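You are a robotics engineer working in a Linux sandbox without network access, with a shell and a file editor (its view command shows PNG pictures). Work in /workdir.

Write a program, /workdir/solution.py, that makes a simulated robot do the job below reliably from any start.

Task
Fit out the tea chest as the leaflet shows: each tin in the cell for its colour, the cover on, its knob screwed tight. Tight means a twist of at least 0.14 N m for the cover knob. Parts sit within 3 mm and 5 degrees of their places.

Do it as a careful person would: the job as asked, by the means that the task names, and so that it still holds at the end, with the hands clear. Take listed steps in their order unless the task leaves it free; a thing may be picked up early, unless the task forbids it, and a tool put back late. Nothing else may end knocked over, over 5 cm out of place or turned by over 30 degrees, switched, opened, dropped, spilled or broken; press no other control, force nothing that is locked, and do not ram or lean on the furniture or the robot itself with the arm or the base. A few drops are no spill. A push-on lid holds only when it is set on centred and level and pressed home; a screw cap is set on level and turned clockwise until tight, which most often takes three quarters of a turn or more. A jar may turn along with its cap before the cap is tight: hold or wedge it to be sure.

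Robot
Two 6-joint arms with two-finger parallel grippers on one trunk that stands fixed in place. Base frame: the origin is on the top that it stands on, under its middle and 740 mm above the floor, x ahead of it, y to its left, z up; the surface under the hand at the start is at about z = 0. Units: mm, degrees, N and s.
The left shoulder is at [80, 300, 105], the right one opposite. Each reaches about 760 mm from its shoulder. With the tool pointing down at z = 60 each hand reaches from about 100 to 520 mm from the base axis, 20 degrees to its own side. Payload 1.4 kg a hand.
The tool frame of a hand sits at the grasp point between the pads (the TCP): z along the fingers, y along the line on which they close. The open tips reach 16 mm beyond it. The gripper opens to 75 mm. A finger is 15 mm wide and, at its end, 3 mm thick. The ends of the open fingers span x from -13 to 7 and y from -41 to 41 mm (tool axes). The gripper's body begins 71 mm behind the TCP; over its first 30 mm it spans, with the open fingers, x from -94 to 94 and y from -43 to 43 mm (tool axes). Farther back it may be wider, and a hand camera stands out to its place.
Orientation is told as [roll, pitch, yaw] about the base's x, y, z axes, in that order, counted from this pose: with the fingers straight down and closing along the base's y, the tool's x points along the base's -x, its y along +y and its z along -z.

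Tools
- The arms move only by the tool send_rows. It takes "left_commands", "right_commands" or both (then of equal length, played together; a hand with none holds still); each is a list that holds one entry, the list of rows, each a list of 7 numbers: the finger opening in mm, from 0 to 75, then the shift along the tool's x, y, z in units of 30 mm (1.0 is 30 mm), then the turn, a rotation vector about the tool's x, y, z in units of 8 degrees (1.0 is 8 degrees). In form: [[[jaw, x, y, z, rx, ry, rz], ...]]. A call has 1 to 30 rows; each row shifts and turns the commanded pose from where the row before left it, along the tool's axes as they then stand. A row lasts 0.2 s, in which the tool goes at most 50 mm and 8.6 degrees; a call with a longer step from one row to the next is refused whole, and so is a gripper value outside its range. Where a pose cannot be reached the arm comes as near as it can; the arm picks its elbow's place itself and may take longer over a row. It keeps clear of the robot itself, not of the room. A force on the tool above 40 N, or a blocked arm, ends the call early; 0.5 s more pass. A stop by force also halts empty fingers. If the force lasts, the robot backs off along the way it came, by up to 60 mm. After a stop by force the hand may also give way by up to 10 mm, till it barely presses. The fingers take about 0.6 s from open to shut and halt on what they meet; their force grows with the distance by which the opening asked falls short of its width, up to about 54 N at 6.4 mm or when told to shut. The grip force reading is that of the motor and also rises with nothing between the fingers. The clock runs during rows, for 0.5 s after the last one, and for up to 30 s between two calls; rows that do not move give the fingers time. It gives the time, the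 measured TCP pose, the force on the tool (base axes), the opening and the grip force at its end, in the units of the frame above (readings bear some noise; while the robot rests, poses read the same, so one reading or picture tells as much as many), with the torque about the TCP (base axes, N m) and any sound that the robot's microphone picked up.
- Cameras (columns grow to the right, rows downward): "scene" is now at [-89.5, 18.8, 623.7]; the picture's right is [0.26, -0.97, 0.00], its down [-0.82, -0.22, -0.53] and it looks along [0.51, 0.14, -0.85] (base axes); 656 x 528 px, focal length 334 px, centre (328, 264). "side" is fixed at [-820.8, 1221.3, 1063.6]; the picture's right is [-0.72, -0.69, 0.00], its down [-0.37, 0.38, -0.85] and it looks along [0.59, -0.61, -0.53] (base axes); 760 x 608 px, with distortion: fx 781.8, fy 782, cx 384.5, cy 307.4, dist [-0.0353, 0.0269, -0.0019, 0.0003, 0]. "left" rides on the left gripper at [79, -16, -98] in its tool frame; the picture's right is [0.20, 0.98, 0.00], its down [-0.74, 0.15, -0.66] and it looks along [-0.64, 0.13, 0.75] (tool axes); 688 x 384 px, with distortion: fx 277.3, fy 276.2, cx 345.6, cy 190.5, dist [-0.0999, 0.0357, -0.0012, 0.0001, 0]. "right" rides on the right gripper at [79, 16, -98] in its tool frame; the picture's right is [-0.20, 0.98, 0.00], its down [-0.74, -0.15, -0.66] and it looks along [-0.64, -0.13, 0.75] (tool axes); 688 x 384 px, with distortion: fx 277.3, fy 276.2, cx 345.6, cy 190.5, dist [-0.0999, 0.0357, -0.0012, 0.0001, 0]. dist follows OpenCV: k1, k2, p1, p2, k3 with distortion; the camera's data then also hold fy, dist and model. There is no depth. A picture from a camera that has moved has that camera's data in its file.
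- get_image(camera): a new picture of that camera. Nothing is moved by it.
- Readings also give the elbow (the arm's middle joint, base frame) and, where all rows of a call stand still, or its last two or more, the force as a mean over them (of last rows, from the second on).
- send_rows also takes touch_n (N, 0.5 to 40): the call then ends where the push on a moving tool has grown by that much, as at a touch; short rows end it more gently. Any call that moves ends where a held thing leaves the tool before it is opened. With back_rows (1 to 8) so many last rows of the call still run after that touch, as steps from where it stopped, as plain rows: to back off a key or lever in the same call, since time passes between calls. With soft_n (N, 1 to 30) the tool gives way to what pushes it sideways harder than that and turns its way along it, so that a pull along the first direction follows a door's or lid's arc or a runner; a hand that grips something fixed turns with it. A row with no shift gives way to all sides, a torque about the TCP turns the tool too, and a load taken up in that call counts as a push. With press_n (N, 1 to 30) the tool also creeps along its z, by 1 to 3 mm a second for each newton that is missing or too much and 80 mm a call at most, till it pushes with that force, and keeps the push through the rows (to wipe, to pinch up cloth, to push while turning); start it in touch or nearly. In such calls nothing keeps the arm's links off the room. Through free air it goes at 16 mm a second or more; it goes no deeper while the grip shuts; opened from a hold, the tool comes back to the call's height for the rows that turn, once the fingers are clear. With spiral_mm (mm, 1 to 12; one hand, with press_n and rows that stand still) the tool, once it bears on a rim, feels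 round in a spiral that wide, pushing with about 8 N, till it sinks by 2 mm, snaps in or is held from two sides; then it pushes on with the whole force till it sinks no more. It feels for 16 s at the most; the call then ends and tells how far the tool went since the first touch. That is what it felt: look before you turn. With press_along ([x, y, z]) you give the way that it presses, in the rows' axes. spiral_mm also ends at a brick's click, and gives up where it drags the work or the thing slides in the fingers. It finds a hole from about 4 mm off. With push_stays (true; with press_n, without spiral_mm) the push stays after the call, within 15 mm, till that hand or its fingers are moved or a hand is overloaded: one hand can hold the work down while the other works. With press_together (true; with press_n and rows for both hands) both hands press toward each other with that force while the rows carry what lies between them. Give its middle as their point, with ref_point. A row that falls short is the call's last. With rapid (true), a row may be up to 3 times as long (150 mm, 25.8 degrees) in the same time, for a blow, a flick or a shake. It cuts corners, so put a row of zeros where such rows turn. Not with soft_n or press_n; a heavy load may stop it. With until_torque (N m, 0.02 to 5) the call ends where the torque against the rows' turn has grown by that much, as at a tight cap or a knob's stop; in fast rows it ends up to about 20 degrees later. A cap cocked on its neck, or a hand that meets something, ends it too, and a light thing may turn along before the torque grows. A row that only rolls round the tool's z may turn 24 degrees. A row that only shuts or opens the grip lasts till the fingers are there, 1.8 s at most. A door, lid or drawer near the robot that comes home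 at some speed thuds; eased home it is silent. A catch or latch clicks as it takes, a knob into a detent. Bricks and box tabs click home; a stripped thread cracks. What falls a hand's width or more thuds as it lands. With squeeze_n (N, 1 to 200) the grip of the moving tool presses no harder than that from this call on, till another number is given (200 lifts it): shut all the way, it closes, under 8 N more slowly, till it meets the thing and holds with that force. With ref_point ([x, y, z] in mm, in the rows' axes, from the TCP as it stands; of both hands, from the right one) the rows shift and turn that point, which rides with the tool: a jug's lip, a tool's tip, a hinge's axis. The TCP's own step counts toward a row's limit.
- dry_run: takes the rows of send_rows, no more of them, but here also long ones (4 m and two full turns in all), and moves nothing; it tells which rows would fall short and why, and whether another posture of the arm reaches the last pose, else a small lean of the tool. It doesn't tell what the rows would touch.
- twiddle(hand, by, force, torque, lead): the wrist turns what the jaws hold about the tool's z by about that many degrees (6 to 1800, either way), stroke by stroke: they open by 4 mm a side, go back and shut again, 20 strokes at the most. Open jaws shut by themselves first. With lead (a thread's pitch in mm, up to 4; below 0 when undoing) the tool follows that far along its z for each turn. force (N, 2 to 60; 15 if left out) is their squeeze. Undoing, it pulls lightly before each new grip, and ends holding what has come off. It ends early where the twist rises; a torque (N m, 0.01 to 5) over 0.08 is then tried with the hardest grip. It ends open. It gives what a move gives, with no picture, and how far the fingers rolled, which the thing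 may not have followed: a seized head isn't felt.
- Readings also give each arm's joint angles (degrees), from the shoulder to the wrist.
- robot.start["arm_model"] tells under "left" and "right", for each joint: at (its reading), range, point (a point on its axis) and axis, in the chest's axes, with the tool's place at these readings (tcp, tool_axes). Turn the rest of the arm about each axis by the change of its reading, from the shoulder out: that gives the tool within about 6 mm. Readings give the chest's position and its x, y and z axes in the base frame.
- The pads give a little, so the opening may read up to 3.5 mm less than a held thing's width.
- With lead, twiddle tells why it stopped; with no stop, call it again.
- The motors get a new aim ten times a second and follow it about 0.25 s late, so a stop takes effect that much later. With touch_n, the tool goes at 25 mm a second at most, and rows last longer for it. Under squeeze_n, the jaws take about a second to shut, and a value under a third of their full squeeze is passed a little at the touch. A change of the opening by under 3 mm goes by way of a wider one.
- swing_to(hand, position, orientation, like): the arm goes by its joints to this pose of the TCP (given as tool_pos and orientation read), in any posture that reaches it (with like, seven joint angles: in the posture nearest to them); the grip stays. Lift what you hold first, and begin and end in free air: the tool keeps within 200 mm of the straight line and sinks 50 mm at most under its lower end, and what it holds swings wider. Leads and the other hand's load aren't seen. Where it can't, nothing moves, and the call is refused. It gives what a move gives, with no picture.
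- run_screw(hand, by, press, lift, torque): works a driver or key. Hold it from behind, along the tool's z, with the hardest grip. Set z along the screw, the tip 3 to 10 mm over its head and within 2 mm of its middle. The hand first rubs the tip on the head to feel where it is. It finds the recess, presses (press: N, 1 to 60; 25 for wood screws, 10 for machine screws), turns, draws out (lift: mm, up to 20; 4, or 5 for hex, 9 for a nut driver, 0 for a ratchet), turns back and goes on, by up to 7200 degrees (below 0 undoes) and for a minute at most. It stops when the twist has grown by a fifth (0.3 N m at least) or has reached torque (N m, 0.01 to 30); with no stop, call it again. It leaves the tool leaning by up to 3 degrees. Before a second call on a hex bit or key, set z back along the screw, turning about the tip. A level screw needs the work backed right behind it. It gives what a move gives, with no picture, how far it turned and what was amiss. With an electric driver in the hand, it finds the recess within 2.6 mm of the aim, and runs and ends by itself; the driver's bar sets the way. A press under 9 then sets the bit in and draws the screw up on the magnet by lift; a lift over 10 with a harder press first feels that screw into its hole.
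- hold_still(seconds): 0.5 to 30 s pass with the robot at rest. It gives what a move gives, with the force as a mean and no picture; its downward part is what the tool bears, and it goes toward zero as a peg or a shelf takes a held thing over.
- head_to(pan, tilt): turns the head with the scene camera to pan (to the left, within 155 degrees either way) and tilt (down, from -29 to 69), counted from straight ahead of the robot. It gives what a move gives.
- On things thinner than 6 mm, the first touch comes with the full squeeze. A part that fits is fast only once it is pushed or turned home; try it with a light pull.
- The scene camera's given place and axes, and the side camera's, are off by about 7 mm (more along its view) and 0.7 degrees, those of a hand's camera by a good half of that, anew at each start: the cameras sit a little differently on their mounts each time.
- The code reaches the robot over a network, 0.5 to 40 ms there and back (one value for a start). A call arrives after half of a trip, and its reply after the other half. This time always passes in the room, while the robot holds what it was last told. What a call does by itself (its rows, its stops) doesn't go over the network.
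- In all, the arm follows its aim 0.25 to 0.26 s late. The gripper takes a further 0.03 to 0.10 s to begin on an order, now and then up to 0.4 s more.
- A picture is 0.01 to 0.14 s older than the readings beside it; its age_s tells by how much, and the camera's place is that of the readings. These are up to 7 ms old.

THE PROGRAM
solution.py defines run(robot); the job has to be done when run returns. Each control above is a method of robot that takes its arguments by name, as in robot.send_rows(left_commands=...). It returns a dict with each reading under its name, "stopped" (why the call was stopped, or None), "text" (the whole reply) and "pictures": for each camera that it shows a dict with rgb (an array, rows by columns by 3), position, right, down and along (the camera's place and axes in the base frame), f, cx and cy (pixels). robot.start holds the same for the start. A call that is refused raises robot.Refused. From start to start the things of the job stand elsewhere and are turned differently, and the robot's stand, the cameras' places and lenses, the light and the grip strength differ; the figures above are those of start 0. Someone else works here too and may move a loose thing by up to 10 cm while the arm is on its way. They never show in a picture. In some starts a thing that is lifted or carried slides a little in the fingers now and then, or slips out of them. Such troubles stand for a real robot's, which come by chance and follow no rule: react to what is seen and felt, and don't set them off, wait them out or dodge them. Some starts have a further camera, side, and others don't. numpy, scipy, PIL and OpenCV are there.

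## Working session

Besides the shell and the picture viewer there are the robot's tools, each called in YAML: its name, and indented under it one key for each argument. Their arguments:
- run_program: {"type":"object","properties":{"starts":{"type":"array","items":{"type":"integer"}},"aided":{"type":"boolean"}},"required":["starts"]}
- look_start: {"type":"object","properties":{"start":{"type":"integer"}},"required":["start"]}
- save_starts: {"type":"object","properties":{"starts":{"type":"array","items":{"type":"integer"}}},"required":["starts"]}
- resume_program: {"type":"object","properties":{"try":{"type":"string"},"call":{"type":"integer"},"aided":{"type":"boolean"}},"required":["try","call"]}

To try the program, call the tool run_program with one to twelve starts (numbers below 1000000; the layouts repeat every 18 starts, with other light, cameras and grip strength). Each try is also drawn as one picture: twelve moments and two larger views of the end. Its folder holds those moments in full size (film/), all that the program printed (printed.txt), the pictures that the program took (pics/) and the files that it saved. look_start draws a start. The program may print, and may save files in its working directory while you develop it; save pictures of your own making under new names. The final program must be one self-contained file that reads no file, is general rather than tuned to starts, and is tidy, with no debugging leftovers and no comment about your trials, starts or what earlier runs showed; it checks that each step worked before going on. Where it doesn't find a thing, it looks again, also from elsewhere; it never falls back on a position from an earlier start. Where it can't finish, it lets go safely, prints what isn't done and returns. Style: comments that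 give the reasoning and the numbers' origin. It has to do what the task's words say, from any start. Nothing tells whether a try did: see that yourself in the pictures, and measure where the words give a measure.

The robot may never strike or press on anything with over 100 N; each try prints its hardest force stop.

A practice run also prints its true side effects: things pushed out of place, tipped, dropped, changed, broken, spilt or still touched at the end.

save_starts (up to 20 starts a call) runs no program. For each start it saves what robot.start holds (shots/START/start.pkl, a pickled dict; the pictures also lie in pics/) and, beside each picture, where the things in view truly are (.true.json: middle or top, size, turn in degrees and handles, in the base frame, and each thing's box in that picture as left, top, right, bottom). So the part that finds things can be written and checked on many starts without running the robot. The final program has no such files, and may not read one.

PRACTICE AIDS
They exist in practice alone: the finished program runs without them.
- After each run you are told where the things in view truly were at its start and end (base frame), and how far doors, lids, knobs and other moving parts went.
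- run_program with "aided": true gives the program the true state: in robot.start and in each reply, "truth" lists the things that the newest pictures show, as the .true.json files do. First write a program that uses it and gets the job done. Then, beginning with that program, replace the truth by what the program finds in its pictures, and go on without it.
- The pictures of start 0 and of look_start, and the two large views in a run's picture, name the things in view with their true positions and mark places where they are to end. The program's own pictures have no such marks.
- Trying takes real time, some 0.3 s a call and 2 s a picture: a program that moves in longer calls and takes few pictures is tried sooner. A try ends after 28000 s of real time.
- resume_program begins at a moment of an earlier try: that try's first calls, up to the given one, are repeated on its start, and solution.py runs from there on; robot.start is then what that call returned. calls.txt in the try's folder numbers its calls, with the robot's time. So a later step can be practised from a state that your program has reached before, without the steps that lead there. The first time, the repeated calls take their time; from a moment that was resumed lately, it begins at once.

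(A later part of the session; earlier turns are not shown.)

View /workdir/tmp/s.jpg

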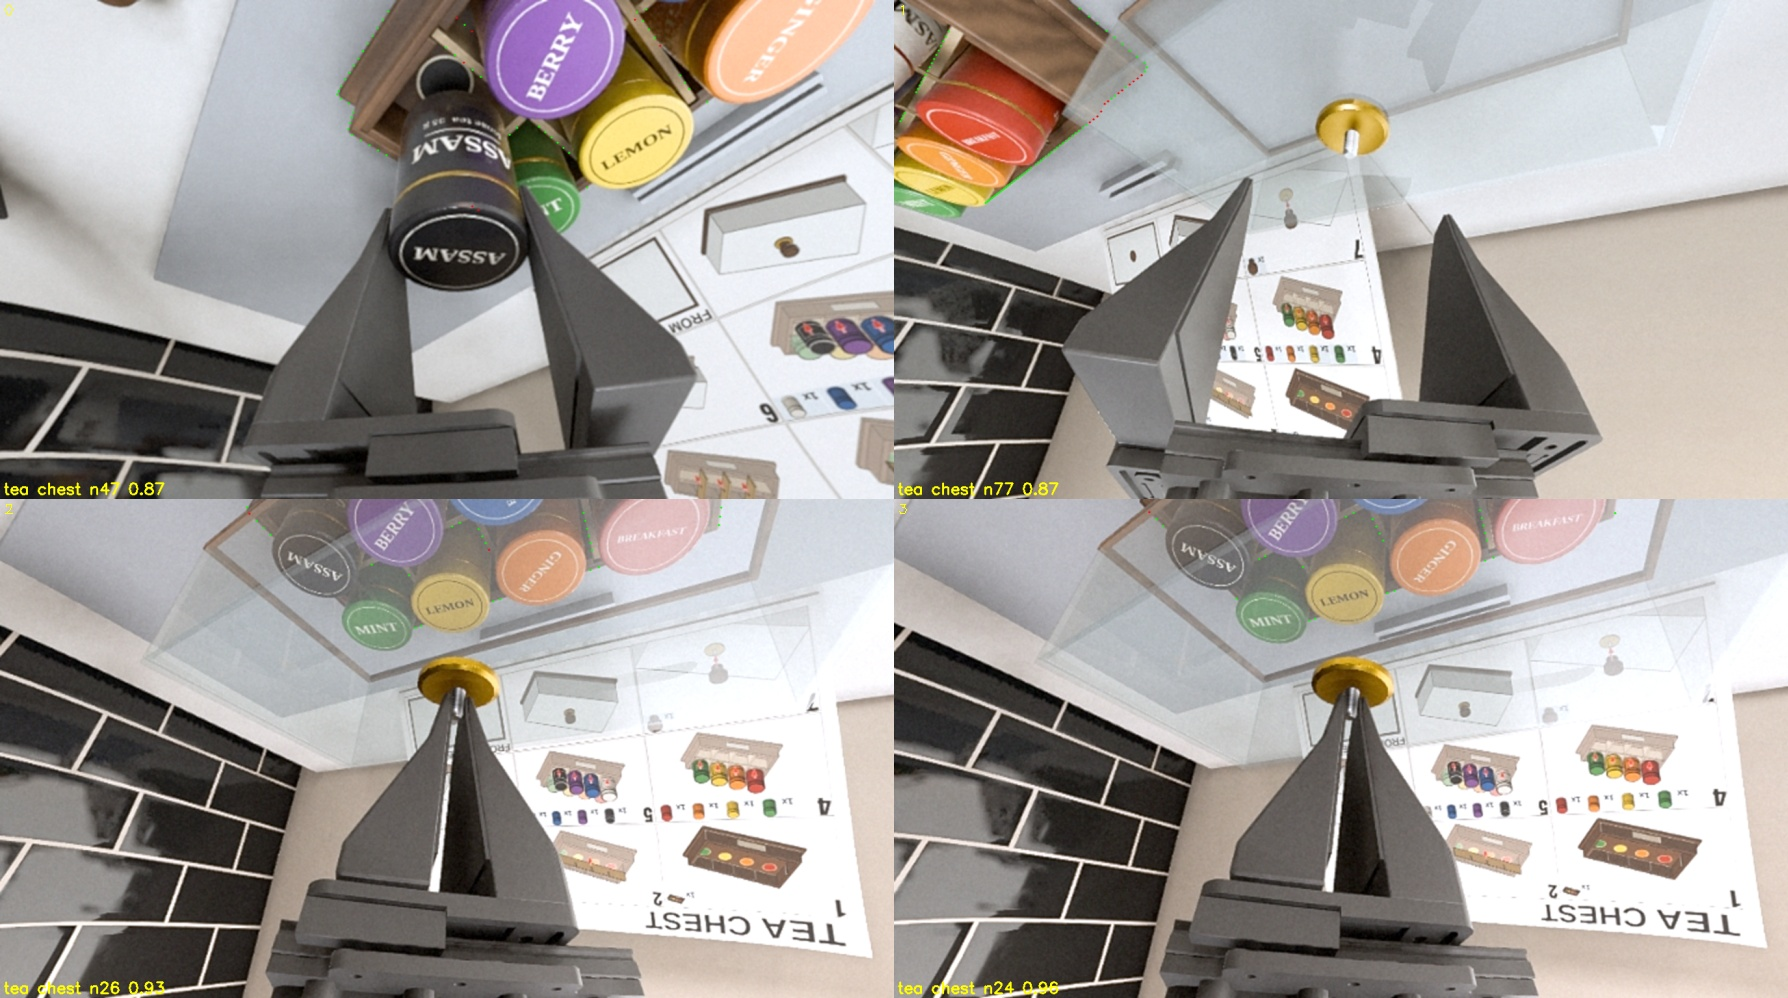

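```bash
cd /workdir && wc -l src/* && cat src/00_head.py src/10_geometry.py src/20_kinematics.py
```

```text
   15 src/00_head.py
  131 src/10_geometry.py
   95 src/20_kinematics.py
  363 src/30_vision.py
  302 src/40_things.py
   51 src/42_hand.py
  114 src/45_dev.py
  305 src/50_arm.py
  263 src/60_bench.py
  174 src/70_handling.py
  172 src/80_job.py
 1985 total
"""Fit out the tea chest in the leaflet's order: dividers, tins, cover, knob.

Units are mm, degrees, N and s. A pose is a 4 x 4 matrix in the base frame.
"""
import collections
import copy
import functools
import itertools
import math

import cv2
import numpy as np
from scipy.ndimage import gaussian_filter1d, maximum_filter1d
from scipy.optimize import least_squares
from scipy.spatial import ConvexHull, KDTree
# ---------------------------------------------------------------- geometry

X, Y, Z = np.eye(3)


def spin(vector):
    """The rotation matrix of a rotation vector given in degrees."""
    return cv2.Rodrigues(np.radians(np.asarray(vector, float)))[0]


def spin_of(matrix):
    """The rotation vector of a matrix, in degrees."""
    sine = np.array([matrix[2, 1] - matrix[1, 2], matrix[0, 2] - matrix[2, 0],
                     matrix[1, 0] - matrix[0, 1]]) / 2
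    if length(sine) < 1e-3 and np.trace(matrix) > 0:  # OpenCV rounds tiny turns to zero
        return np.degrees(sine)
    return np.degrees(cv2.Rodrigues(np.ascontiguousarray(matrix))[0].ravel())


def length(vector):
    return np.linalg.norm(vector, axis=-1)


def unit(vector):
    vector = np.asarray(vector, float)
    return vector / (length(vector)[..., None] + 1e-12)


def heading(vector):
    return math.degrees(math.atan2(vector[1], vector[0]))


def angle_between(a, b):
    return math.degrees(math.acos(np.clip(unit(a) @ unit(b), -1, 1)))


def frame(position=(0, 0, 0), axes=None):
    pose = np.eye(4)
    pose[:3, 3] = position
    if axes is not None:
        pose[:3, :3] = axes
    return pose


def inverse(pose):
    return frame(-pose[:3, 3] @ pose[:3, :3], pose[:3, :3].T)


def carry(pose, points):
    """Points given in a pose's own axes, in the axes that the pose is given in."""
    return np.asarray(points, float) @ pose[:3, :3].T + pose[:3, 3]


def nudged(pose, change):
    """A pose after a shift and a turn (six numbers), both in its own axes."""
    return pose @ frame(change[:3], spin(change[3:6]))


def change_between(a, b):
    """The change that nudges pose a into pose b."""
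    step = inverse(a) @ b
    return np.r_[step[:3, 3], spin_of(step[:3, :3])]


def raised(pose, height):
    return frame(height * Z) @ pose


def circle(count, first=0.0, last=360.0):
    """Unit vectors in the x-y plane, spread evenly over an arc."""
    angles = np.radians(first + (last - first) * (np.arange(count) + 0.5) / count)
    return np.c_[np.cos(angles), np.sin(angles), np.zeros(count)]


class Solid:
    """A box, or a cylinder along z, given by its middle and its half sizes."""

    def __init__(self, middle, half, is_round=False):
        self.middle = np.array(middle, float)
        self.half = np.array(half, float)
        self.is_round = is_round

    def distance(self, points):
        """How far points are from the surface; negative inside."""
        local = np.abs(points - self.middle)
        if self.is_round:
            over = np.stack([np.hypot(local[..., 0], local[..., 1]) - self.half[0],
                             local[..., 2] - self.half[2]], -1)
        else:
            over = local - self.half
        return length(np.maximum(over, 0)) + np.minimum(over.max(-1), 0)

    def hides(self, eye, points, grow):
        """Whether the solid, grown on all sides, cuts the lines from an eye to points."""
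        start, way, half = eye - self.middle, points - eye + 1e-9, self.half + grow
        ends = np.array([(-half - start) / way, (half - start) / way])
        enter, leave = ends.min(0).max(-1), ends.max(0).min(-1)
        if self.is_round:
            square = (way[..., :2] ** 2).sum(-1)
            nearest = -(way[..., :2] @ start[:2]) / square
            spread = nearest ** 2 - (start[:2] @ start[:2] - half[0] ** 2) / square
            spread = np.sqrt(np.maximum(spread, 0))
            enter, leave = np.maximum(enter, nearest - spread), np.minimum(leave, nearest + spread)
        return np.maximum(enter, 0) < np.minimum(leave, 1)

    def skin(self, gap=20.0):
        """Points on the surface, at most about a gap apart."""
        steps = [np.linspace(-1, 1, int(2 * half / gap) + 2) for half in self.half]
        if self.is_round:
            points = np.vstack([circle(12) + z * Z for z in steps[2]] + [Z, -Z])
        else:
            points = np.array(list(itertools.product(*steps)))
            points = points[np.abs(points).max(1) == 1]
        return self.middle + points * self.half


class Hull:
    """The convex solid around some corners."""

    def __init__(self, corners):
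        self.corners = np.array(corners, float)
        self.faces = ConvexHull(self.corners).equations

    def distance(self, points):
        return (points @ self.faces[:, :3].T + self.faces[:, 3]).max(-1)

    def hides(self, eye, points, grow):
        rate = (points - eye) @ self.faces[:, :3].T + 1e-9
        crossing = (grow - self.faces[:, :3] @ eye - self.faces[:, 3]) / rate
        return (np.where(rate < 0, crossing, 0).max(-1, initial=0)
                < np.where(rate > 0, crossing, 1).min(-1, initial=1))
# ---------------------------------------------------------------- the arm's build
# Link lengths and joint ranges are those of robot.start["arm_model"]. The right arm and
# hand mirror the left ones; side is 1 for left and -1 for right.

LOWEST = np.array([-148.0, -88, 2, -88, 2, -118])
HIGHEST = np.array([173.0, 118, 175, 88, 178, 118])
UPPER_ARM, FOREARM, WRIST = 264.0, np.array([245.0, 0, 60]), 74.0
WRIST_TO_TCP = np.array([44.0, 0, 166.3])  # in the tool's axes
TOOL_AHEAD = np.array([[0, 0, 1.0], [0, 1, 0], [-1, 0, 0]])
TOOL_DOWN = np.diag([-1.0, 1, -1])
REST = np.array([0.0, -40, 105, 75, 90, 0])  # the hand high and drawn in
SWEEP = np.array([7, 7, 6, 4, 3, 2.0])  # about how many mm the hand goes for a degree of each joint
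STIFFNESS = np.radians([80, 80, 80, 10, 10, 10])  # of the joints, N m a degree, from force and lag
OPEN, TIP = 75.0, 16.0  # the full opening; how far the tips reach beyond the TCP


def shoulder(side):
    return np.array([60.0, 300.0 * side, 105.0])


def links(side, joints):
    """A point on each joint's axis, these axes, and the tool's pose."""
    hinges = (-side * Z, Y, Y, Y, side * Z, -side * X)
    reaches = (20 * X, UPPER_ARM * Z, FOREARM, WRIST * X, 0 * X, 0 * X)
    point, axes, points, directions = shoulder(side), np.eye(3), [], []
    for hinge, reach, angle in zip(hinges, reaches, joints - np.array([0, 0, 90, 0, 90, 0])):
        points.append(point)
        directions.append(axes @ hinge)
        axes = axes @ spin(hinge * angle)
        point = point + axes @ reach
    axes = axes @ TOOL_AHEAD
    return np.array(points), np.array(directions), frame(point + axes @ WRIST_TO_TCP, axes)


def tool_pose(side, joints):
    return links(side, joints)[2]


def levers(side, joints, point=None):
    """How far a point on the tool (the TCP if none) goes for one degree of each joint."""
    points, axes, tool = links(side, joints)
    return np.radians(np.cross(axes, (tool[:3, 3] if point is None else point) - points)).T


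def joints_for(side, pose):
    """The elbow-up joint angles for a pose, whatever their ranges; None beyond reach."""
    wrist = carry(pose, -WRIST_TO_TCP) - shoulder(side)
    swing = heading(wrist)
    rest = spin(-swing * Z) @ pose[:3, :3] @ TOOL_AHEAD.T  # pitch, then yaw, then roll
    pitch = (math.atan2(-rest[2, 0], rest[0, 0]) + math.pi / 2) % math.tau - math.pi / 2
    yaw = math.degrees(math.asin(np.clip(rest[1, 0], -1, 1)))
    roll = math.degrees(math.atan2(-rest[1, 2], rest[1, 1]))
    out = math.hypot(*wrist[:2]) - 20 - WRIST * math.cos(pitch)
    up = wrist[2] + WRIST * math.sin(pitch)
    fore = math.hypot(*FOREARM)
    cosine = (out ** 2 + up ** 2 - UPPER_ARM ** 2 - fore ** 2) / (2 * UPPER_ARM * fore)
    if abs(cosine) > 1:
        return None
    bend = math.acos(cosine)
    lift = math.degrees(math.atan2(out, up)
                        - math.atan2(fore * math.sin(bend), UPPER_ARM + fore * cosine))
    elbow = math.degrees(bend + math.atan2(FOREARM[2], FOREARM[0]))
    return np.array([-side * swing, lift, elbow, math.degrees(pitch) - lift - elbow + 90,
                     90 + side * yaw, -side * roll])


def leeway(joints):
    """How many degrees are left to the nearest end of a joint's range."""
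    if joints is None:
        return -99.0
    # The elbow is straight at 14 degrees; near that, the arm can't follow a line.
    return min((joints - LOWEST).min(), (HIGHEST - joints).min(), joints[2] - 25)


def load_torques(points, axes, tool, load):
    """The N m on each joint of a load, given as its middle in the tool's axes and its weight."""
    arms = carry(tool, load[:3]) - points
    return 1e-3 * load[3] * (arms[:, 0] * axes[:, 1] - arms[:, 1] * axes[:, 0])


def weight_torques(points, axes, tool):
    """The N m that the links' weight puts on each joint. The masses are rough guesses for
    an arm of this size: they only shape the sag, whose size is fitted."""
    middles = np.array([points[1], points[1:3].mean(0), points[2:4].mean(0), points[4],
                        points[4] + 20 * tool[:3, 2], points[4] + tool[:3, :3] @ [15, 0, 70]])
    masses = np.triu(np.tile([0.1, 1.4, 1.0, 0.45, 0.35, 0.7], (6, 1)))
    moments = masses @ middles - masses.sum(1)[:, None] * points
    return 9.81e-3 * (moments[:, 0] * axes[:, 1] - moments[:, 1] * axes[:, 0])


def camera_mount(side):
    """The hand camera's stated pose in the tool's axes."""
    axes = np.array([[0.2027 * side, 0.9792, 0], [-0.7387, 0.153 * side, -0.6564],
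                     [-0.6428, 0.1329 * side, 0.7544]]).T
    return frame([78.6, -16.3 * side, -98.0], spin(spin_of(axes)))
```

```bash
cd /workdir && cat src/70_handling.py
```

```text
# ---------------------------------------------------------------- picking and putting

# One carry: a hold (see there) is taken on the part at its start and let go at its goal.
Move = collections.namedtuple("Move", "cost arm hold start goal")


class Handling(Bench):
    """Chooses holds, takes parts up and sets them down."""

    HOVER = 38.0  # over a hold: the tips are then about 20 mm over the part

    # ------------------------------------------------------------ planning

    def options(self, part, pose, opening, rise):
        """For each arm and hold that works on a part at a pose, and also a rise above it:
        how awkward that is, and on which twin of the pose it is least so."""
        holds, options = part.holds(), {}
        for arm in self.arms:
            trials = []
            for (number, grasp), twin in itertools.product(enumerate(holds), part.twins(pose)):
                tool = twin @ grasp
                if tool[2, 2] < -0.45 and abs(tool[2, 1]) < 0.3:  # from above, the pads about upright
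                    low = arm.calibration.joints(tool)
                    if leeway(low) > 3:
                        room = min(leeway(low), leeway(arm.calibration.joints(raised(tool, rise))))
                        if room > 3:
                            trials.append((low, 12 / room + 15 * (1 + tool[2, 2]), number, twin))
            if trials:
                near = [thing for thing in self.obstacles(arm, part) if thing.distance(pose[:3, 3]) < 300]
                gaps = arm.gaps([trial[0] for trial in trials], near, opening)
                for (_, cost, number, twin), gap in zip(trials, gaps.T):
                    cost += (6 * np.exp(-gap / 3) + 1.5 * np.exp(-gap / 12)).sum()
                    if gap.min() > 0.5 and cost < options.get((arm, number), [np.inf])[0]:
                        options[arm, number] = cost, twin
        return options

    def best_move(self, part, taking, leaving):
        holds = part.holds()
        return min((Move(taking[key][0] + leaving[key][0], key[0], holds[key[1]], taking[key][1], leaving[key][1])
                    for key in taking if key in leaving),
                   key=lambda move: move.cost, default=Move(np.inf, *[None] * 4))

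    def free_spots(self, part, count):
        """Level places with much room around them, far apart and in easy reach."""
        spots = self.spots[::7]
        level = np.ptp(self.grounded(spots[:, None] + 50 * circle(8))[..., 2], axis=1) == 0
        reach = np.array([length((spots - shoulder(arm.side))[:, :2]) for arm in self.arms])
        around = self.things(part) + self.mast + self.fixtures[-2:] + [arm.body()[1] for arm in self.arms]
        room = np.min([thing.distance(spots + 20 * Z) for thing in around], 0)
        worth = np.minimum(room, 110) - np.abs(reach - 400).min(0) / 6 - 1000 * ~(level & (room > 50))
        chosen = [spots[(worth - np.maximum(reach.max(0) - 430, 0) / 2).argmax()]]  # for both arms
        while len(chosen) < count:
            worth = worth - 100 * np.exp(-length(spots - chosen[-1]) / 120)
            chosen.append(spots[worth.argmax()])
        return chosen

    def plan(self, part):
        """The first move of the easiest way home, and whether it ends there. Where no hold
        serves at both ends, the part is set down on the way, once or twice."""
        taking = self.options(part, part.pose, part.WIDE, self.HOVER)
        home = self.options(part, self.chest.pose @ part.home, part.LOOSE, part.ABOVE)
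        best = self.best_move(part, taking, home)
        note('plan', part.name, len(taking), len(home), '%.1f' % best.cost)  #DEV
        if best.cost < 22 or not isinstance(part, Turned):
            total, is_home = best.cost, True
        else:
            total, is_home, stops = best.cost, True, [(home, 0)]
            spots = self.free_spots(part, 4)
            for rests in (part.rests(), part.upsets()[::2]):
                onward = []
                for spot, rest in itertools.product(spots, rests):
                    stop = self.options(part, frame(spot) @ rest, part.WIDE, self.HOVER)
                    rest_cost = 5 + min(self.best_move(part, stop, later).cost + more for later, more in stops)
                    move = self.best_move(part, taking, stop)
                    onward.append((stop, rest_cost))
                    if move.cost + rest_cost < total:
                        best, total, is_home = move, move.cost + rest_cost, False
                stops = onward
                if total < 45:
                    break
        if total == np.inf:
            raise Setback("no hold brings the %s to its place" % part.name)
        note('  ->', best.arm.name, 'home' if is_home else (best.goal[:3, 3], best.goal[:3, 2]), '%.1f' % total, 'tilt %.0f' % angle_between(best.hold[:3, 2], -Z), best.hold[:3, 3], best.arm.calibration.joints(best.start @ best.hold).round(), best.arm.calibration.joints(best.goal @ best.hold).round())  #DEV
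        return best, is_home

    # ------------------------------------------------------------ measuring on the way

    def refit(self, part, view, scale=1.0):
        """Corrects a part's pose from a close view. False if it isn't about there."""
        fit = Fit(part, [view], part.pose, part.DOUBT * scale, self.things(part))
        note('refit', part.name, change_between(part.pose, fit.pose), fit.count, 'merit %.2f share %.2f exposed %.2f' % (fit.merit, fit.share, fit.exposed))  #DEV
        if fit.merit > part.ENOUGH:
            part.pose = fit.pose
        return fit.merit > part.ENOUGH

    def refit_chest(self, view):
        """The chest stands loose, and what is left of the arm's error differs from place to
        place, so it is measured again wherever something goes in."""
        chest = self.chest
        level = frame([*chest.place[:2], BOARD_TOP], spin(heading(chest.pose[:3, 0]) * Z))
        fit = Fit(chest, [view], level, [3, 3, 1.5, 0.35, 0.35, 1], self.things(chest))
        note('chest', change_between(level, fit.pose), fit.count, '%.2f' % fit.share, np.sqrt(np.diag(fit.spread)))  #DEV
        if fit.count < 30 or fit.share < 0.45:
            return False
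        for part in self.done:
            if part.pose is not None:
                part.pose = fit.pose @ inverse(chest.pose) @ part.pose
        chest.pose = fit.pose
        return True

    def refit_load(self, arm, view):
        part = arm.load
        for scale in (1, [4, 1, 4, 1, 4, 1]):  # the wider search is for a slide in the fingers
            fit = Fit(part, [view], part.pose, part.HELD_DOUBT * scale, self.things(part))
            if fit.share > 0.7:
                break
        note('load', part.name, change_between(part.pose, fit.pose), fit.count, '%.2f' % fit.share, np.sqrt(np.diag(fit.spread)), 'w', arm.opening)  #DEV
        if fit.share > 0.45:
            part.pose, arm.grip = fit.pose, inverse(arm.tool) @ fit.pose
        return fit.share > 0.45

    # ------------------------------------------------------------ taking and leaving

    def take(self, part, move):
        """Takes a part up. False if it turns out to be elsewhere, which calls for a new plan."""
        arm, part.pose = move.arm, move.start
        hover = arm.reach(raised(part.pose @ move.hold, self.HOVER))
        # The wider the fingers are open, the less of the part they hide.
        openings = np.linspace(OPEN, part.WIDE, 5)
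        gaps = [arm.clearances([hover], self.obstacles(arm, part), opening)[0] for opening in openings]
        arm.jaw = openings[np.minimum(gaps, 14).argmax()]
        self.travel(arm, arm.lifted(hover, 20))
        for _ in range(3):
            expected = part.pose
            arm.glide(raised(part.pose @ move.hold, self.HOVER))
            if not self.refit(part, self.hand_view(arm)):
                raise Setback("the %s isn't where it was" % part.name)
            if part.is_near(part.pose, expected, 4, 4):
                break
        arm.jaw, tool = part.WIDE, part.pose @ move.hold
        arm.settle(raised(tool, self.HOVER - 15), TIP * Z, 2.0)
        arm.glide(tool, 40)
        miss = change_between(tool, arm.tool)
        note('at hold', miss)  #DEV
        if length(miss[:3]) > 6:
            raise Setback("the fingers don't get round the %s" % part.name)
        if length(miss[[0, 2]]) > 1.5:
            arm.settle(tool, TIP * Z, 1.0)
        before = arm.tool
        arm.set_jaw(0)
        # Closing centres the part between the pads, and leaves it as it was along them.
        along = change_between(before, tool) * [1, 0, 1, 0, 1, 0]
        arm.bear(part, nudged(np.eye(4), along) @ inverse(move.hold))
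        note('gripped', arm.opening, change_between(before, arm.tool))  #DEV
        if part in self.dividers and part.rails:
            self.racks.append(Thing("rack", part.pose, part.rails))
            part.rails = []
        arm.glide(raised(arm.tool, self.HOVER - 8), 50)

    def let_go(self, arm, opening, rise):
        """Takes the strain off the arm, so that it doesn't spring, opens and draws off."""
        arm.relax()
        arm.bear(None)
        arm.set_jaw(opening)
        arm.glide(raised(arm.tool, rise), 50)

    def set_down(self, arm, goal):
        part = arm.load
        self.refit_load(arm, self.hand_view(arm))
        tool = goal @ inverse(arm.grip)
        self.travel(arm, arm.reach(raised(tool, self.HOVER - 8)))
        arm.glide(raised(tool, 6))
        arm.push([raised(tool, -7)], 4)
        self.let_go(arm, part.WIDE, self.HOVER)
```

```bash
cd /workdir && cat src/80_job.py src/45_dev.py build.py ed.py lg tmp/e1.py tmp/e2.py
```

```text
# ---------------------------------------------------------------- the job


class Job(Handling):
    """The leaflet's steps."""

    def home_of(self, part, model):
        return part.twin_like(self.chest.pose @ part.home, model)

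    def measure(self, arm):
        view = self.hand_view(arm)
        if not self.refit_load(arm, view):
            raise Setback("the %s doesn't sit in the fingers as it did" % arm.load.name)
        if not self.refit_chest(view):
            raise Setback("the chest isn't where it was")

    def insert_divider(self, arm, home):
        """The grooves leave 0.6 mm a side, less than the arm can be aimed. So one end is
        dipped inside the chest and rubbed along the wall until it snaps into its groove;
        then the other end is swung about it until that drops in too."""
        divider = arm.load
        span, corner = 2 * divider.half, np.array([divider.half, 0, -divider.HALF_HEIGHT])

        def aim(along, aside, height, far_aside, far_height):
            """The tool's pose that puts the two lower corners so far from their places."""
            turn = spin(np.degrees([0, far_height - height, aside - far_aside]) / span)
            return home @ frame(corner + [along, aside, height], turn) @ frame(-corner) @ inverse(arm.grip)

        def state():
            corners = np.array([corner, corner * [-1, 1, 1]])
            near, far = carry(inverse(home) @ divider.pose, corners) - corners
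            note('   state', np.r_[near, far[1:]].round(1), 'F', (arm.force @ home[:3, :3]).round(1))  #DEV
            return np.r_[near, far[1:]]

        self.travel(arm, arm.reach(aim(-14, 0, 58, 0, 82)))
        arm.glide(aim(-14, 0, 48, 0, 70))
        self.measure(arm)
        home = self.home_of(divider, home)
        arm.settle(aim(-12, 0, 44, 0, 66), carry(arm.grip, corner), 2.0)
        state()
        arm.settle(aim(-10, 0, 31, 0, 54), carry(arm.grip, corner), 1.0)
        state()
        arm.push([aim(4, 0, 31, 0, 54)], 4)
        state()
        for width in (4, 7, 10):
            ends = []
            for side in (width, -width, width):
                arm.push([aim(5, side, 31, side, 54)], 4)
                ends.append(state()[1])
            if abs(ends[2] - ends[1]) < 3 and state()[0] > -3:
                break
        else:
            raise Setback("the %s doesn't find its groove" % divider.name)
        groove = np.mean(ends[1:])
        for width in (4, 8, 12):
            arm.push([aim(5, groove, 31, groove, 44)], 3)
            state()
            for side, far in ((0, 34), (width, 30), (-width, 28), (width, 26), (0, 24)):
                arm.push([aim(5, groove, 31, groove + side, far)], 4)
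                state()
            if state()[4] < 33.5:
                break
        else:
            raise Setback("the far end of the %s doesn't find its groove" % divider.name)
        far = state()[3]
        for height in (20, 10, 0, -8):
            arm.push([aim(0, groove, height, far, height)], 3)
            state()
        for depth in (-8, -14, -20):
            if state()[[2, 4]].max() < 3:
                break
            arm.push([aim(a, groove + b, depth, far + b, depth - 8) for a, b in ((6, 0), (0, 6), (-6, 0), (0, -6), (0, 0))], 2)
        if state()[[2, 4]].max() > 4:
            raise Setback("the %s doesn't go all the way down" % divider.name)
        self.let_go(arm, divider.LOOSE, 40)
        self.chest.take_in(divider)
        divider.pose = None

    def lower_tin(self, arm, home):
        tin = arm.load
        others = [other.place for other in self.done if other in self.tins]
        away = sum((unit(home[:3, 3] - place) for place in others if length(home[:3, 3] - place) < 70), np.zeros(3))
        self.travel(arm, arm.reach(frame(12 * away + (tin.ABOVE + 4) * Z) @ home @ inverse(arm.grip)))
        arm.glide(raised(home @ inverse(arm.grip), tin.ABOVE))
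        self.measure(arm)
        tool = self.home_of(tin, home) @ inverse(arm.grip)
        foot = carry(arm.grip, -35 * Z)
        for _ in range(4):
            arm.settle(raised(tool, 44), foot, 0.9)
            arm.push([raised(tool, 26)], 4)
            miss = carry(arm.tool, foot) - carry(tool, foot)
            note('   tin', miss)  #DEV
            if miss[2] < 32:
                break
            arm.glide(raised(tool, 48))
        else:
            raise Setback("the %s doesn't go into its cell" % tin.name)
        arm.push([raised(tool, -5)], 5)
        note('   tin', carry(arm.tool, foot) - carry(tool, foot))  #DEV
        self.let_go(arm, tin.LOOSE, 32)

    def lower_cover(self, arm, home):
        cover = arm.load
        self.travel(arm, arm.reach(raised(home @ inverse(arm.grip), cover.ABOVE)))
        self.measure(arm)
        arm.settle(raised(self.home_of(cover, home) @ inverse(arm.grip), 76), arm.grip[:3, 3], 3)
        for _ in range(6):
            arm.glide(raised(self.home_of(cover, home) @ inverse(arm.grip), 50), 40)
            self.measure(arm)
            home = self.home_of(cover, home)
            tool = home @ inverse(arm.grip)
            arm.settle(raised(tool, 44), arm.grip[:3, 3], 0.6)
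            arm.push([raised(tool, 28)], 6)
            miss = change_between(home, cover.pose)
            note('   cover', miss, arm.force)  #DEV
            if miss[2] < 33:
                break
        else:
            raise Setback("the cover doesn't go over the chest")
        arm.push([raised(tool, -12)], 8)
        note('   cover', change_between(home, cover.pose), arm.force)  #DEV
        self.let_go(arm, cover.LOOSE, 32)

    def screw_knob(self, arm, home):
        knob, cover = arm.load, self.cover
        self.travel(arm, arm.reach(raised(home @ inverse(arm.grip), knob.ABOVE)))
        view = self.hand_view(arm)
        self.refit_load(arm, view)
        self.refit(cover, view)
        home = knob.twin_like(cover.pose @ inverse(cover.home) @ knob.home, home)
        tool, foot = home @ inverse(arm.grip), carry(arm.grip, -16 * Z)
        arm.settle(raised(tool, 16), foot, 0.6)
        for h in (10, 4, -2):
            arm.push([raised(tool, h)], 3)
            note('   knob', change_between(home, knob.pose), arm.force)  #DEV
        self.home = home
        checkpoint(self, 'on stud')  #DEV
        self.hand_view(arm)

    def fit(self, part):
        for _ in range(5):
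            try:
                return self.bring(part)
            except Setback as setback:
                note('SETBACK', setback)  #DEV
                self.recover(part)
        raise Setback("the %s doesn't get to its place" % part.name)

    def recover(self, part):
        for arm in self.arms:
            if arm.load:
                arm.move([arm.lifted(arm.joints, 30)], 50)
                if not self.refit_load(arm, self.hand_view(arm)):
                    arm.bear(None)
                    arm.set_jaw(OPEN)
                    checkpoint(self, 'lost')  #DEV
        if not any(arm.load for arm in self.arms):
            self.find_again(part)

    def bring(self, part):
        while not any(arm.load for arm in self.arms):
            move, is_home = self.plan(part)
            self.move = move
            self.take(part, move)
            if is_home:
                break
            self.set_down(move.arm, move.goal)
        checkpoint(self, 'held ' + part.name)  #DEV
        step = {Divider: self.insert_divider, Tin: self.lower_tin, Cover: self.lower_cover, Knob: self.screw_knob}[type(part)]
        step(self.move.arm, self.move.goal)
        self.done.append(part)
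        checkpoint(self, part.name)  #DEV
import pickle, time, os
np.set_printoptions(precision=2, suppress=True, linewidth=200)
DEV = dict(n=0, sketch=False, dir='.', clock=0, calls=0)


def note(*a):
    with open(DEV['dir'] + '/log.txt', 'a') as f:
        print('[%d %.0f]' % (DEV['calls'], DEV['clock']), *a, file=f)


def drawn(fit, view, s=2):
    im = cv2.resize((np.clip(view.rgb[..., ::-1] * 1.2, 0, 1) ** .8 * 255).astype(np.uint8), None, fx=s, fy=s, interpolation=cv2.INTER_CUBIC)
    t = Trace(view, fit.thing, fit.pose, fit.others, 4)
    if len(t.kinds):
        o, sc, _ = t.peaks(1.2)
        for p, a, b in zip(t.pixels, o, sc):
            cv2.circle(im, tuple(int(v) for v in ((p + .5) * s - .5) * 16), 16, (0, 255, 0) if abs(a) < 1.2 and b > .4 else (0, 0, 255), -1, cv2.LINE_AA, 4)
    cv2.putText(im, '%s n%d %.2f' % (fit.thing.name, fit.count, fit.share), (5, im.shape[0] - 8), 0, .8, (0, 255, 255), 2)
    return im


def sketch(fit):
    if DEV['sketch']:
        DEV['n'] += 1
        cv2.imwrite('%s/f%03d_%03d_%s.jpg' % (DEV['dir'], DEV['calls'], DEV['n'], fit.thing.name.replace(' ', '')), drawn(fit, fit.views[-1]), [cv2.IMWRITE_JPEG_QUALITY, 85])


PLAIN = ('stopped', 'text', 'clock', 'truth', 'pictures', 'chest position', 'chest axes', 'head pan, tilt', 'taken')


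class Watched:
    def __init__(self, robot):
        self.robot, self.start, self.Refused = robot, robot.start, robot.Refused
        DEV['truth'] = robot.start.get('truth')
        DEV['t0'] = time.time()

    def __getattr__(self, name):
        def call(**kw):
            DEV['calls'] += 1
            reply = getattr(self.robot, name)(**kw)
            DEV['truth'] = reply.get('truth') or DEV['truth']
            DEV['clock'] = reply.get('clock', DEV['clock'])
            odd = {k: v for k, v in reply.items() if k not in PLAIN and not k.startswith(('left_', 'right_')) and 'allow a turn' not in k}
            if odd or reply['stopped']:
                note('REPLY', name, reply['stopped'], odd)
            return reply
        return call


def heard(arm):
    with open('moves.txt', 'a') as f:
        print(DEV['calls'], arm.name[0], 'at', arm.tool[:3, 3].round(1), 'q', arm.joints.round(0), 'lag', arm.aim - arm.joints, 'F', arm.force.round(1), 'M', arm.moment, 'w', arm.opening, file=f)


def keep(arm, view, picture):
    pickle.dump(dict(picture={k: v for k, v in picture.items() if k != 'rgb'}, pose=view.pose, truth=DEV['truth'], arms=[(a.side, a.joints, a.opening, a.calibration.values) for a in DEV['job'].arms], **(dict(tool=arm.tool, side=arm.side, opening=arm.opening, joints=arm.joints, lean=arm.lean, values=arm.calibration.values) if arm else {})), open('v%03d.pkl' % DEV['calls'], 'wb'))


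def truth(name):
    return [(t['centre'], t['yaw'], t['tilt'], t['foot_top_z']) for t in DEV['truth'] or [] if name in t['name']]


class Saver(pickle.Pickler):
    def persistent_id(self, obj):
        if isinstance(obj, Watched):
            return ('robot',)
        if isinstance(obj, View):
            return ('view',)
        if isinstance(obj, type) and globals().get(obj.__name__) is obj:
            return ('class', obj.__name__)


def checkpoint(job, label):
    with open('ck_%d_%s.pk' % (DEV['calls'], label.replace(' ', '')), 'wb') as f:
        Saver(f).dump((job, DEV['calls']))
    note('CHECKPOINT', label, 'real %.0f cpu %.0f' % (time.time() - DEV['t0'], time.process_time()))


def restored(robot, data):
    import io, base64, zlib

    class Loader(pickle.Unpickler):
        def persistent_load(self, key):
            return robot if key[0] == 'robot' else None if key[0] == 'view' else globals()[key[1]]
    job, DEV['calls'] = Loader(io.BytesIO(zlib.decompress(base64.b64decode(data)) if isinstance(data, str) else data)).load()
    robot.start.setdefault('pictures', {}).setdefault('scene', dict(position=[-90, 0, 620]))
    fresh = globals().get('Job', Bench)(robot)
    job.__class__ = fresh.__class__
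    for a, b in zip(*[[j, *j.arms, *j.parts, *[a.calibration for a in j.arms]] for j in (job, fresh)]):
        for k, v in b.__dict__.items():
            if k not in a.__dict__ or k in ('home', 'probes', 'colour', 'solids'):
                a.__dict__[k] = v
    job.views = []
    DEV['job'] = job
    return job


SAVED = None


def drive(robot, steps):
    import traceback
    robot = Watched(robot)
    try:
        if SAVED:
            job = restored(robot, SAVED)
        else:
            job = DEV['job'] = Job(robot)
            job.survey()
            checkpoint(job, 'cal')
        steps(job)
    except Exception:
        note(traceback.format_exc()[-900:])
    note('END real %.0f cpu %.0f' % (time.time() - DEV['t0'], time.process_time()))
#!/usr/bin/env python3
"""build.py [final | extra.py ...]: joins src/NN_*.py into solution.py. Lines tagged #DEV and src/*_dev.py are left out of 'final'."""
import glob,sys,re
final='final' in sys.argv[1:]
def join(final,extra=()):
    parts=[]
    for f in sorted(glob.glob('/workdir/src/[0-9]*.py'))+list(extra):
        if final and f.endswith('_dev.py'): continue
        t=open(f).read()
        if final: t=''.join(l for l in t.splitlines(True) if '#DEV' not in l)
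        parts.append(t.strip('\n')+'\n')
    return '\n\n'.join(parts)
open('/workdir/tmp/lib.py','w').write(join(False))
if 'lib' not in sys.argv[1:]:
    t=join(final,[a for a in sys.argv[1:] if a.endswith('.py')])
    for a in sys.argv[1:]:
        if a.endswith('.pk'):
            import base64,zlib
            t=t.replace('SAVED = None','SAVED = %r'%base64.b64encode(zlib.compress(open(a,'rb').read())).decode())
    open('/workdir/solution.py','w').write(t)
"""tiny edit helper: sub(file, old, new) / cut(file, start, end, new)"""
def _p(f):
    import glob
    return glob.glob('/workdir/src/%s*'%f)[0]
def sub(f,old,new,n=1):
    t=open(_p(f)).read();assert t.count(old)>=1 and (n==0 or t.count(old)==n),(f,t.count(old),old[:60]);open(_p(f),'w').write(t.replace(old,new))
def cut(f,start,end,new):
    t=open(_p(f)).read();assert t.count(start)==1,(f,t.count(start),start);a=t.index(start);b=t.index(end,a+1) if end else len(t);open(_p(f),'w').write(t[:a]+new+t[b:])
def add(f,new): open(_p(f),'a').write(new)
#!/bin/bash
# lg run [from-pattern]
f=$(ls -d /workdir/runs/$1*|tail -1)/log.txt
sed -n "/${2:-.}/,\$p" $f | grep -vE "borne|fingers|sight " | sed 's/  */ /g; s/\[ /[/g; s/ \]/]/g; s/array//g; s/\. / /g' | cut -c1-${3:-200}
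def run(robot):
    def steps(job):
        for p in job.parts:
            if p not in job.done:
                job.fit(p)
    drive(robot, steps)
def run(robot):
    def steps(job):
        job.unseen = [Thing("unseen", frame(), [Solid((0, 0, 0), (2000, 2000, 100))])];job.ceiling=False
        for p in job.parts:
            if p not in job.done:
                job.fit(p)
    drive(robot, steps)
```

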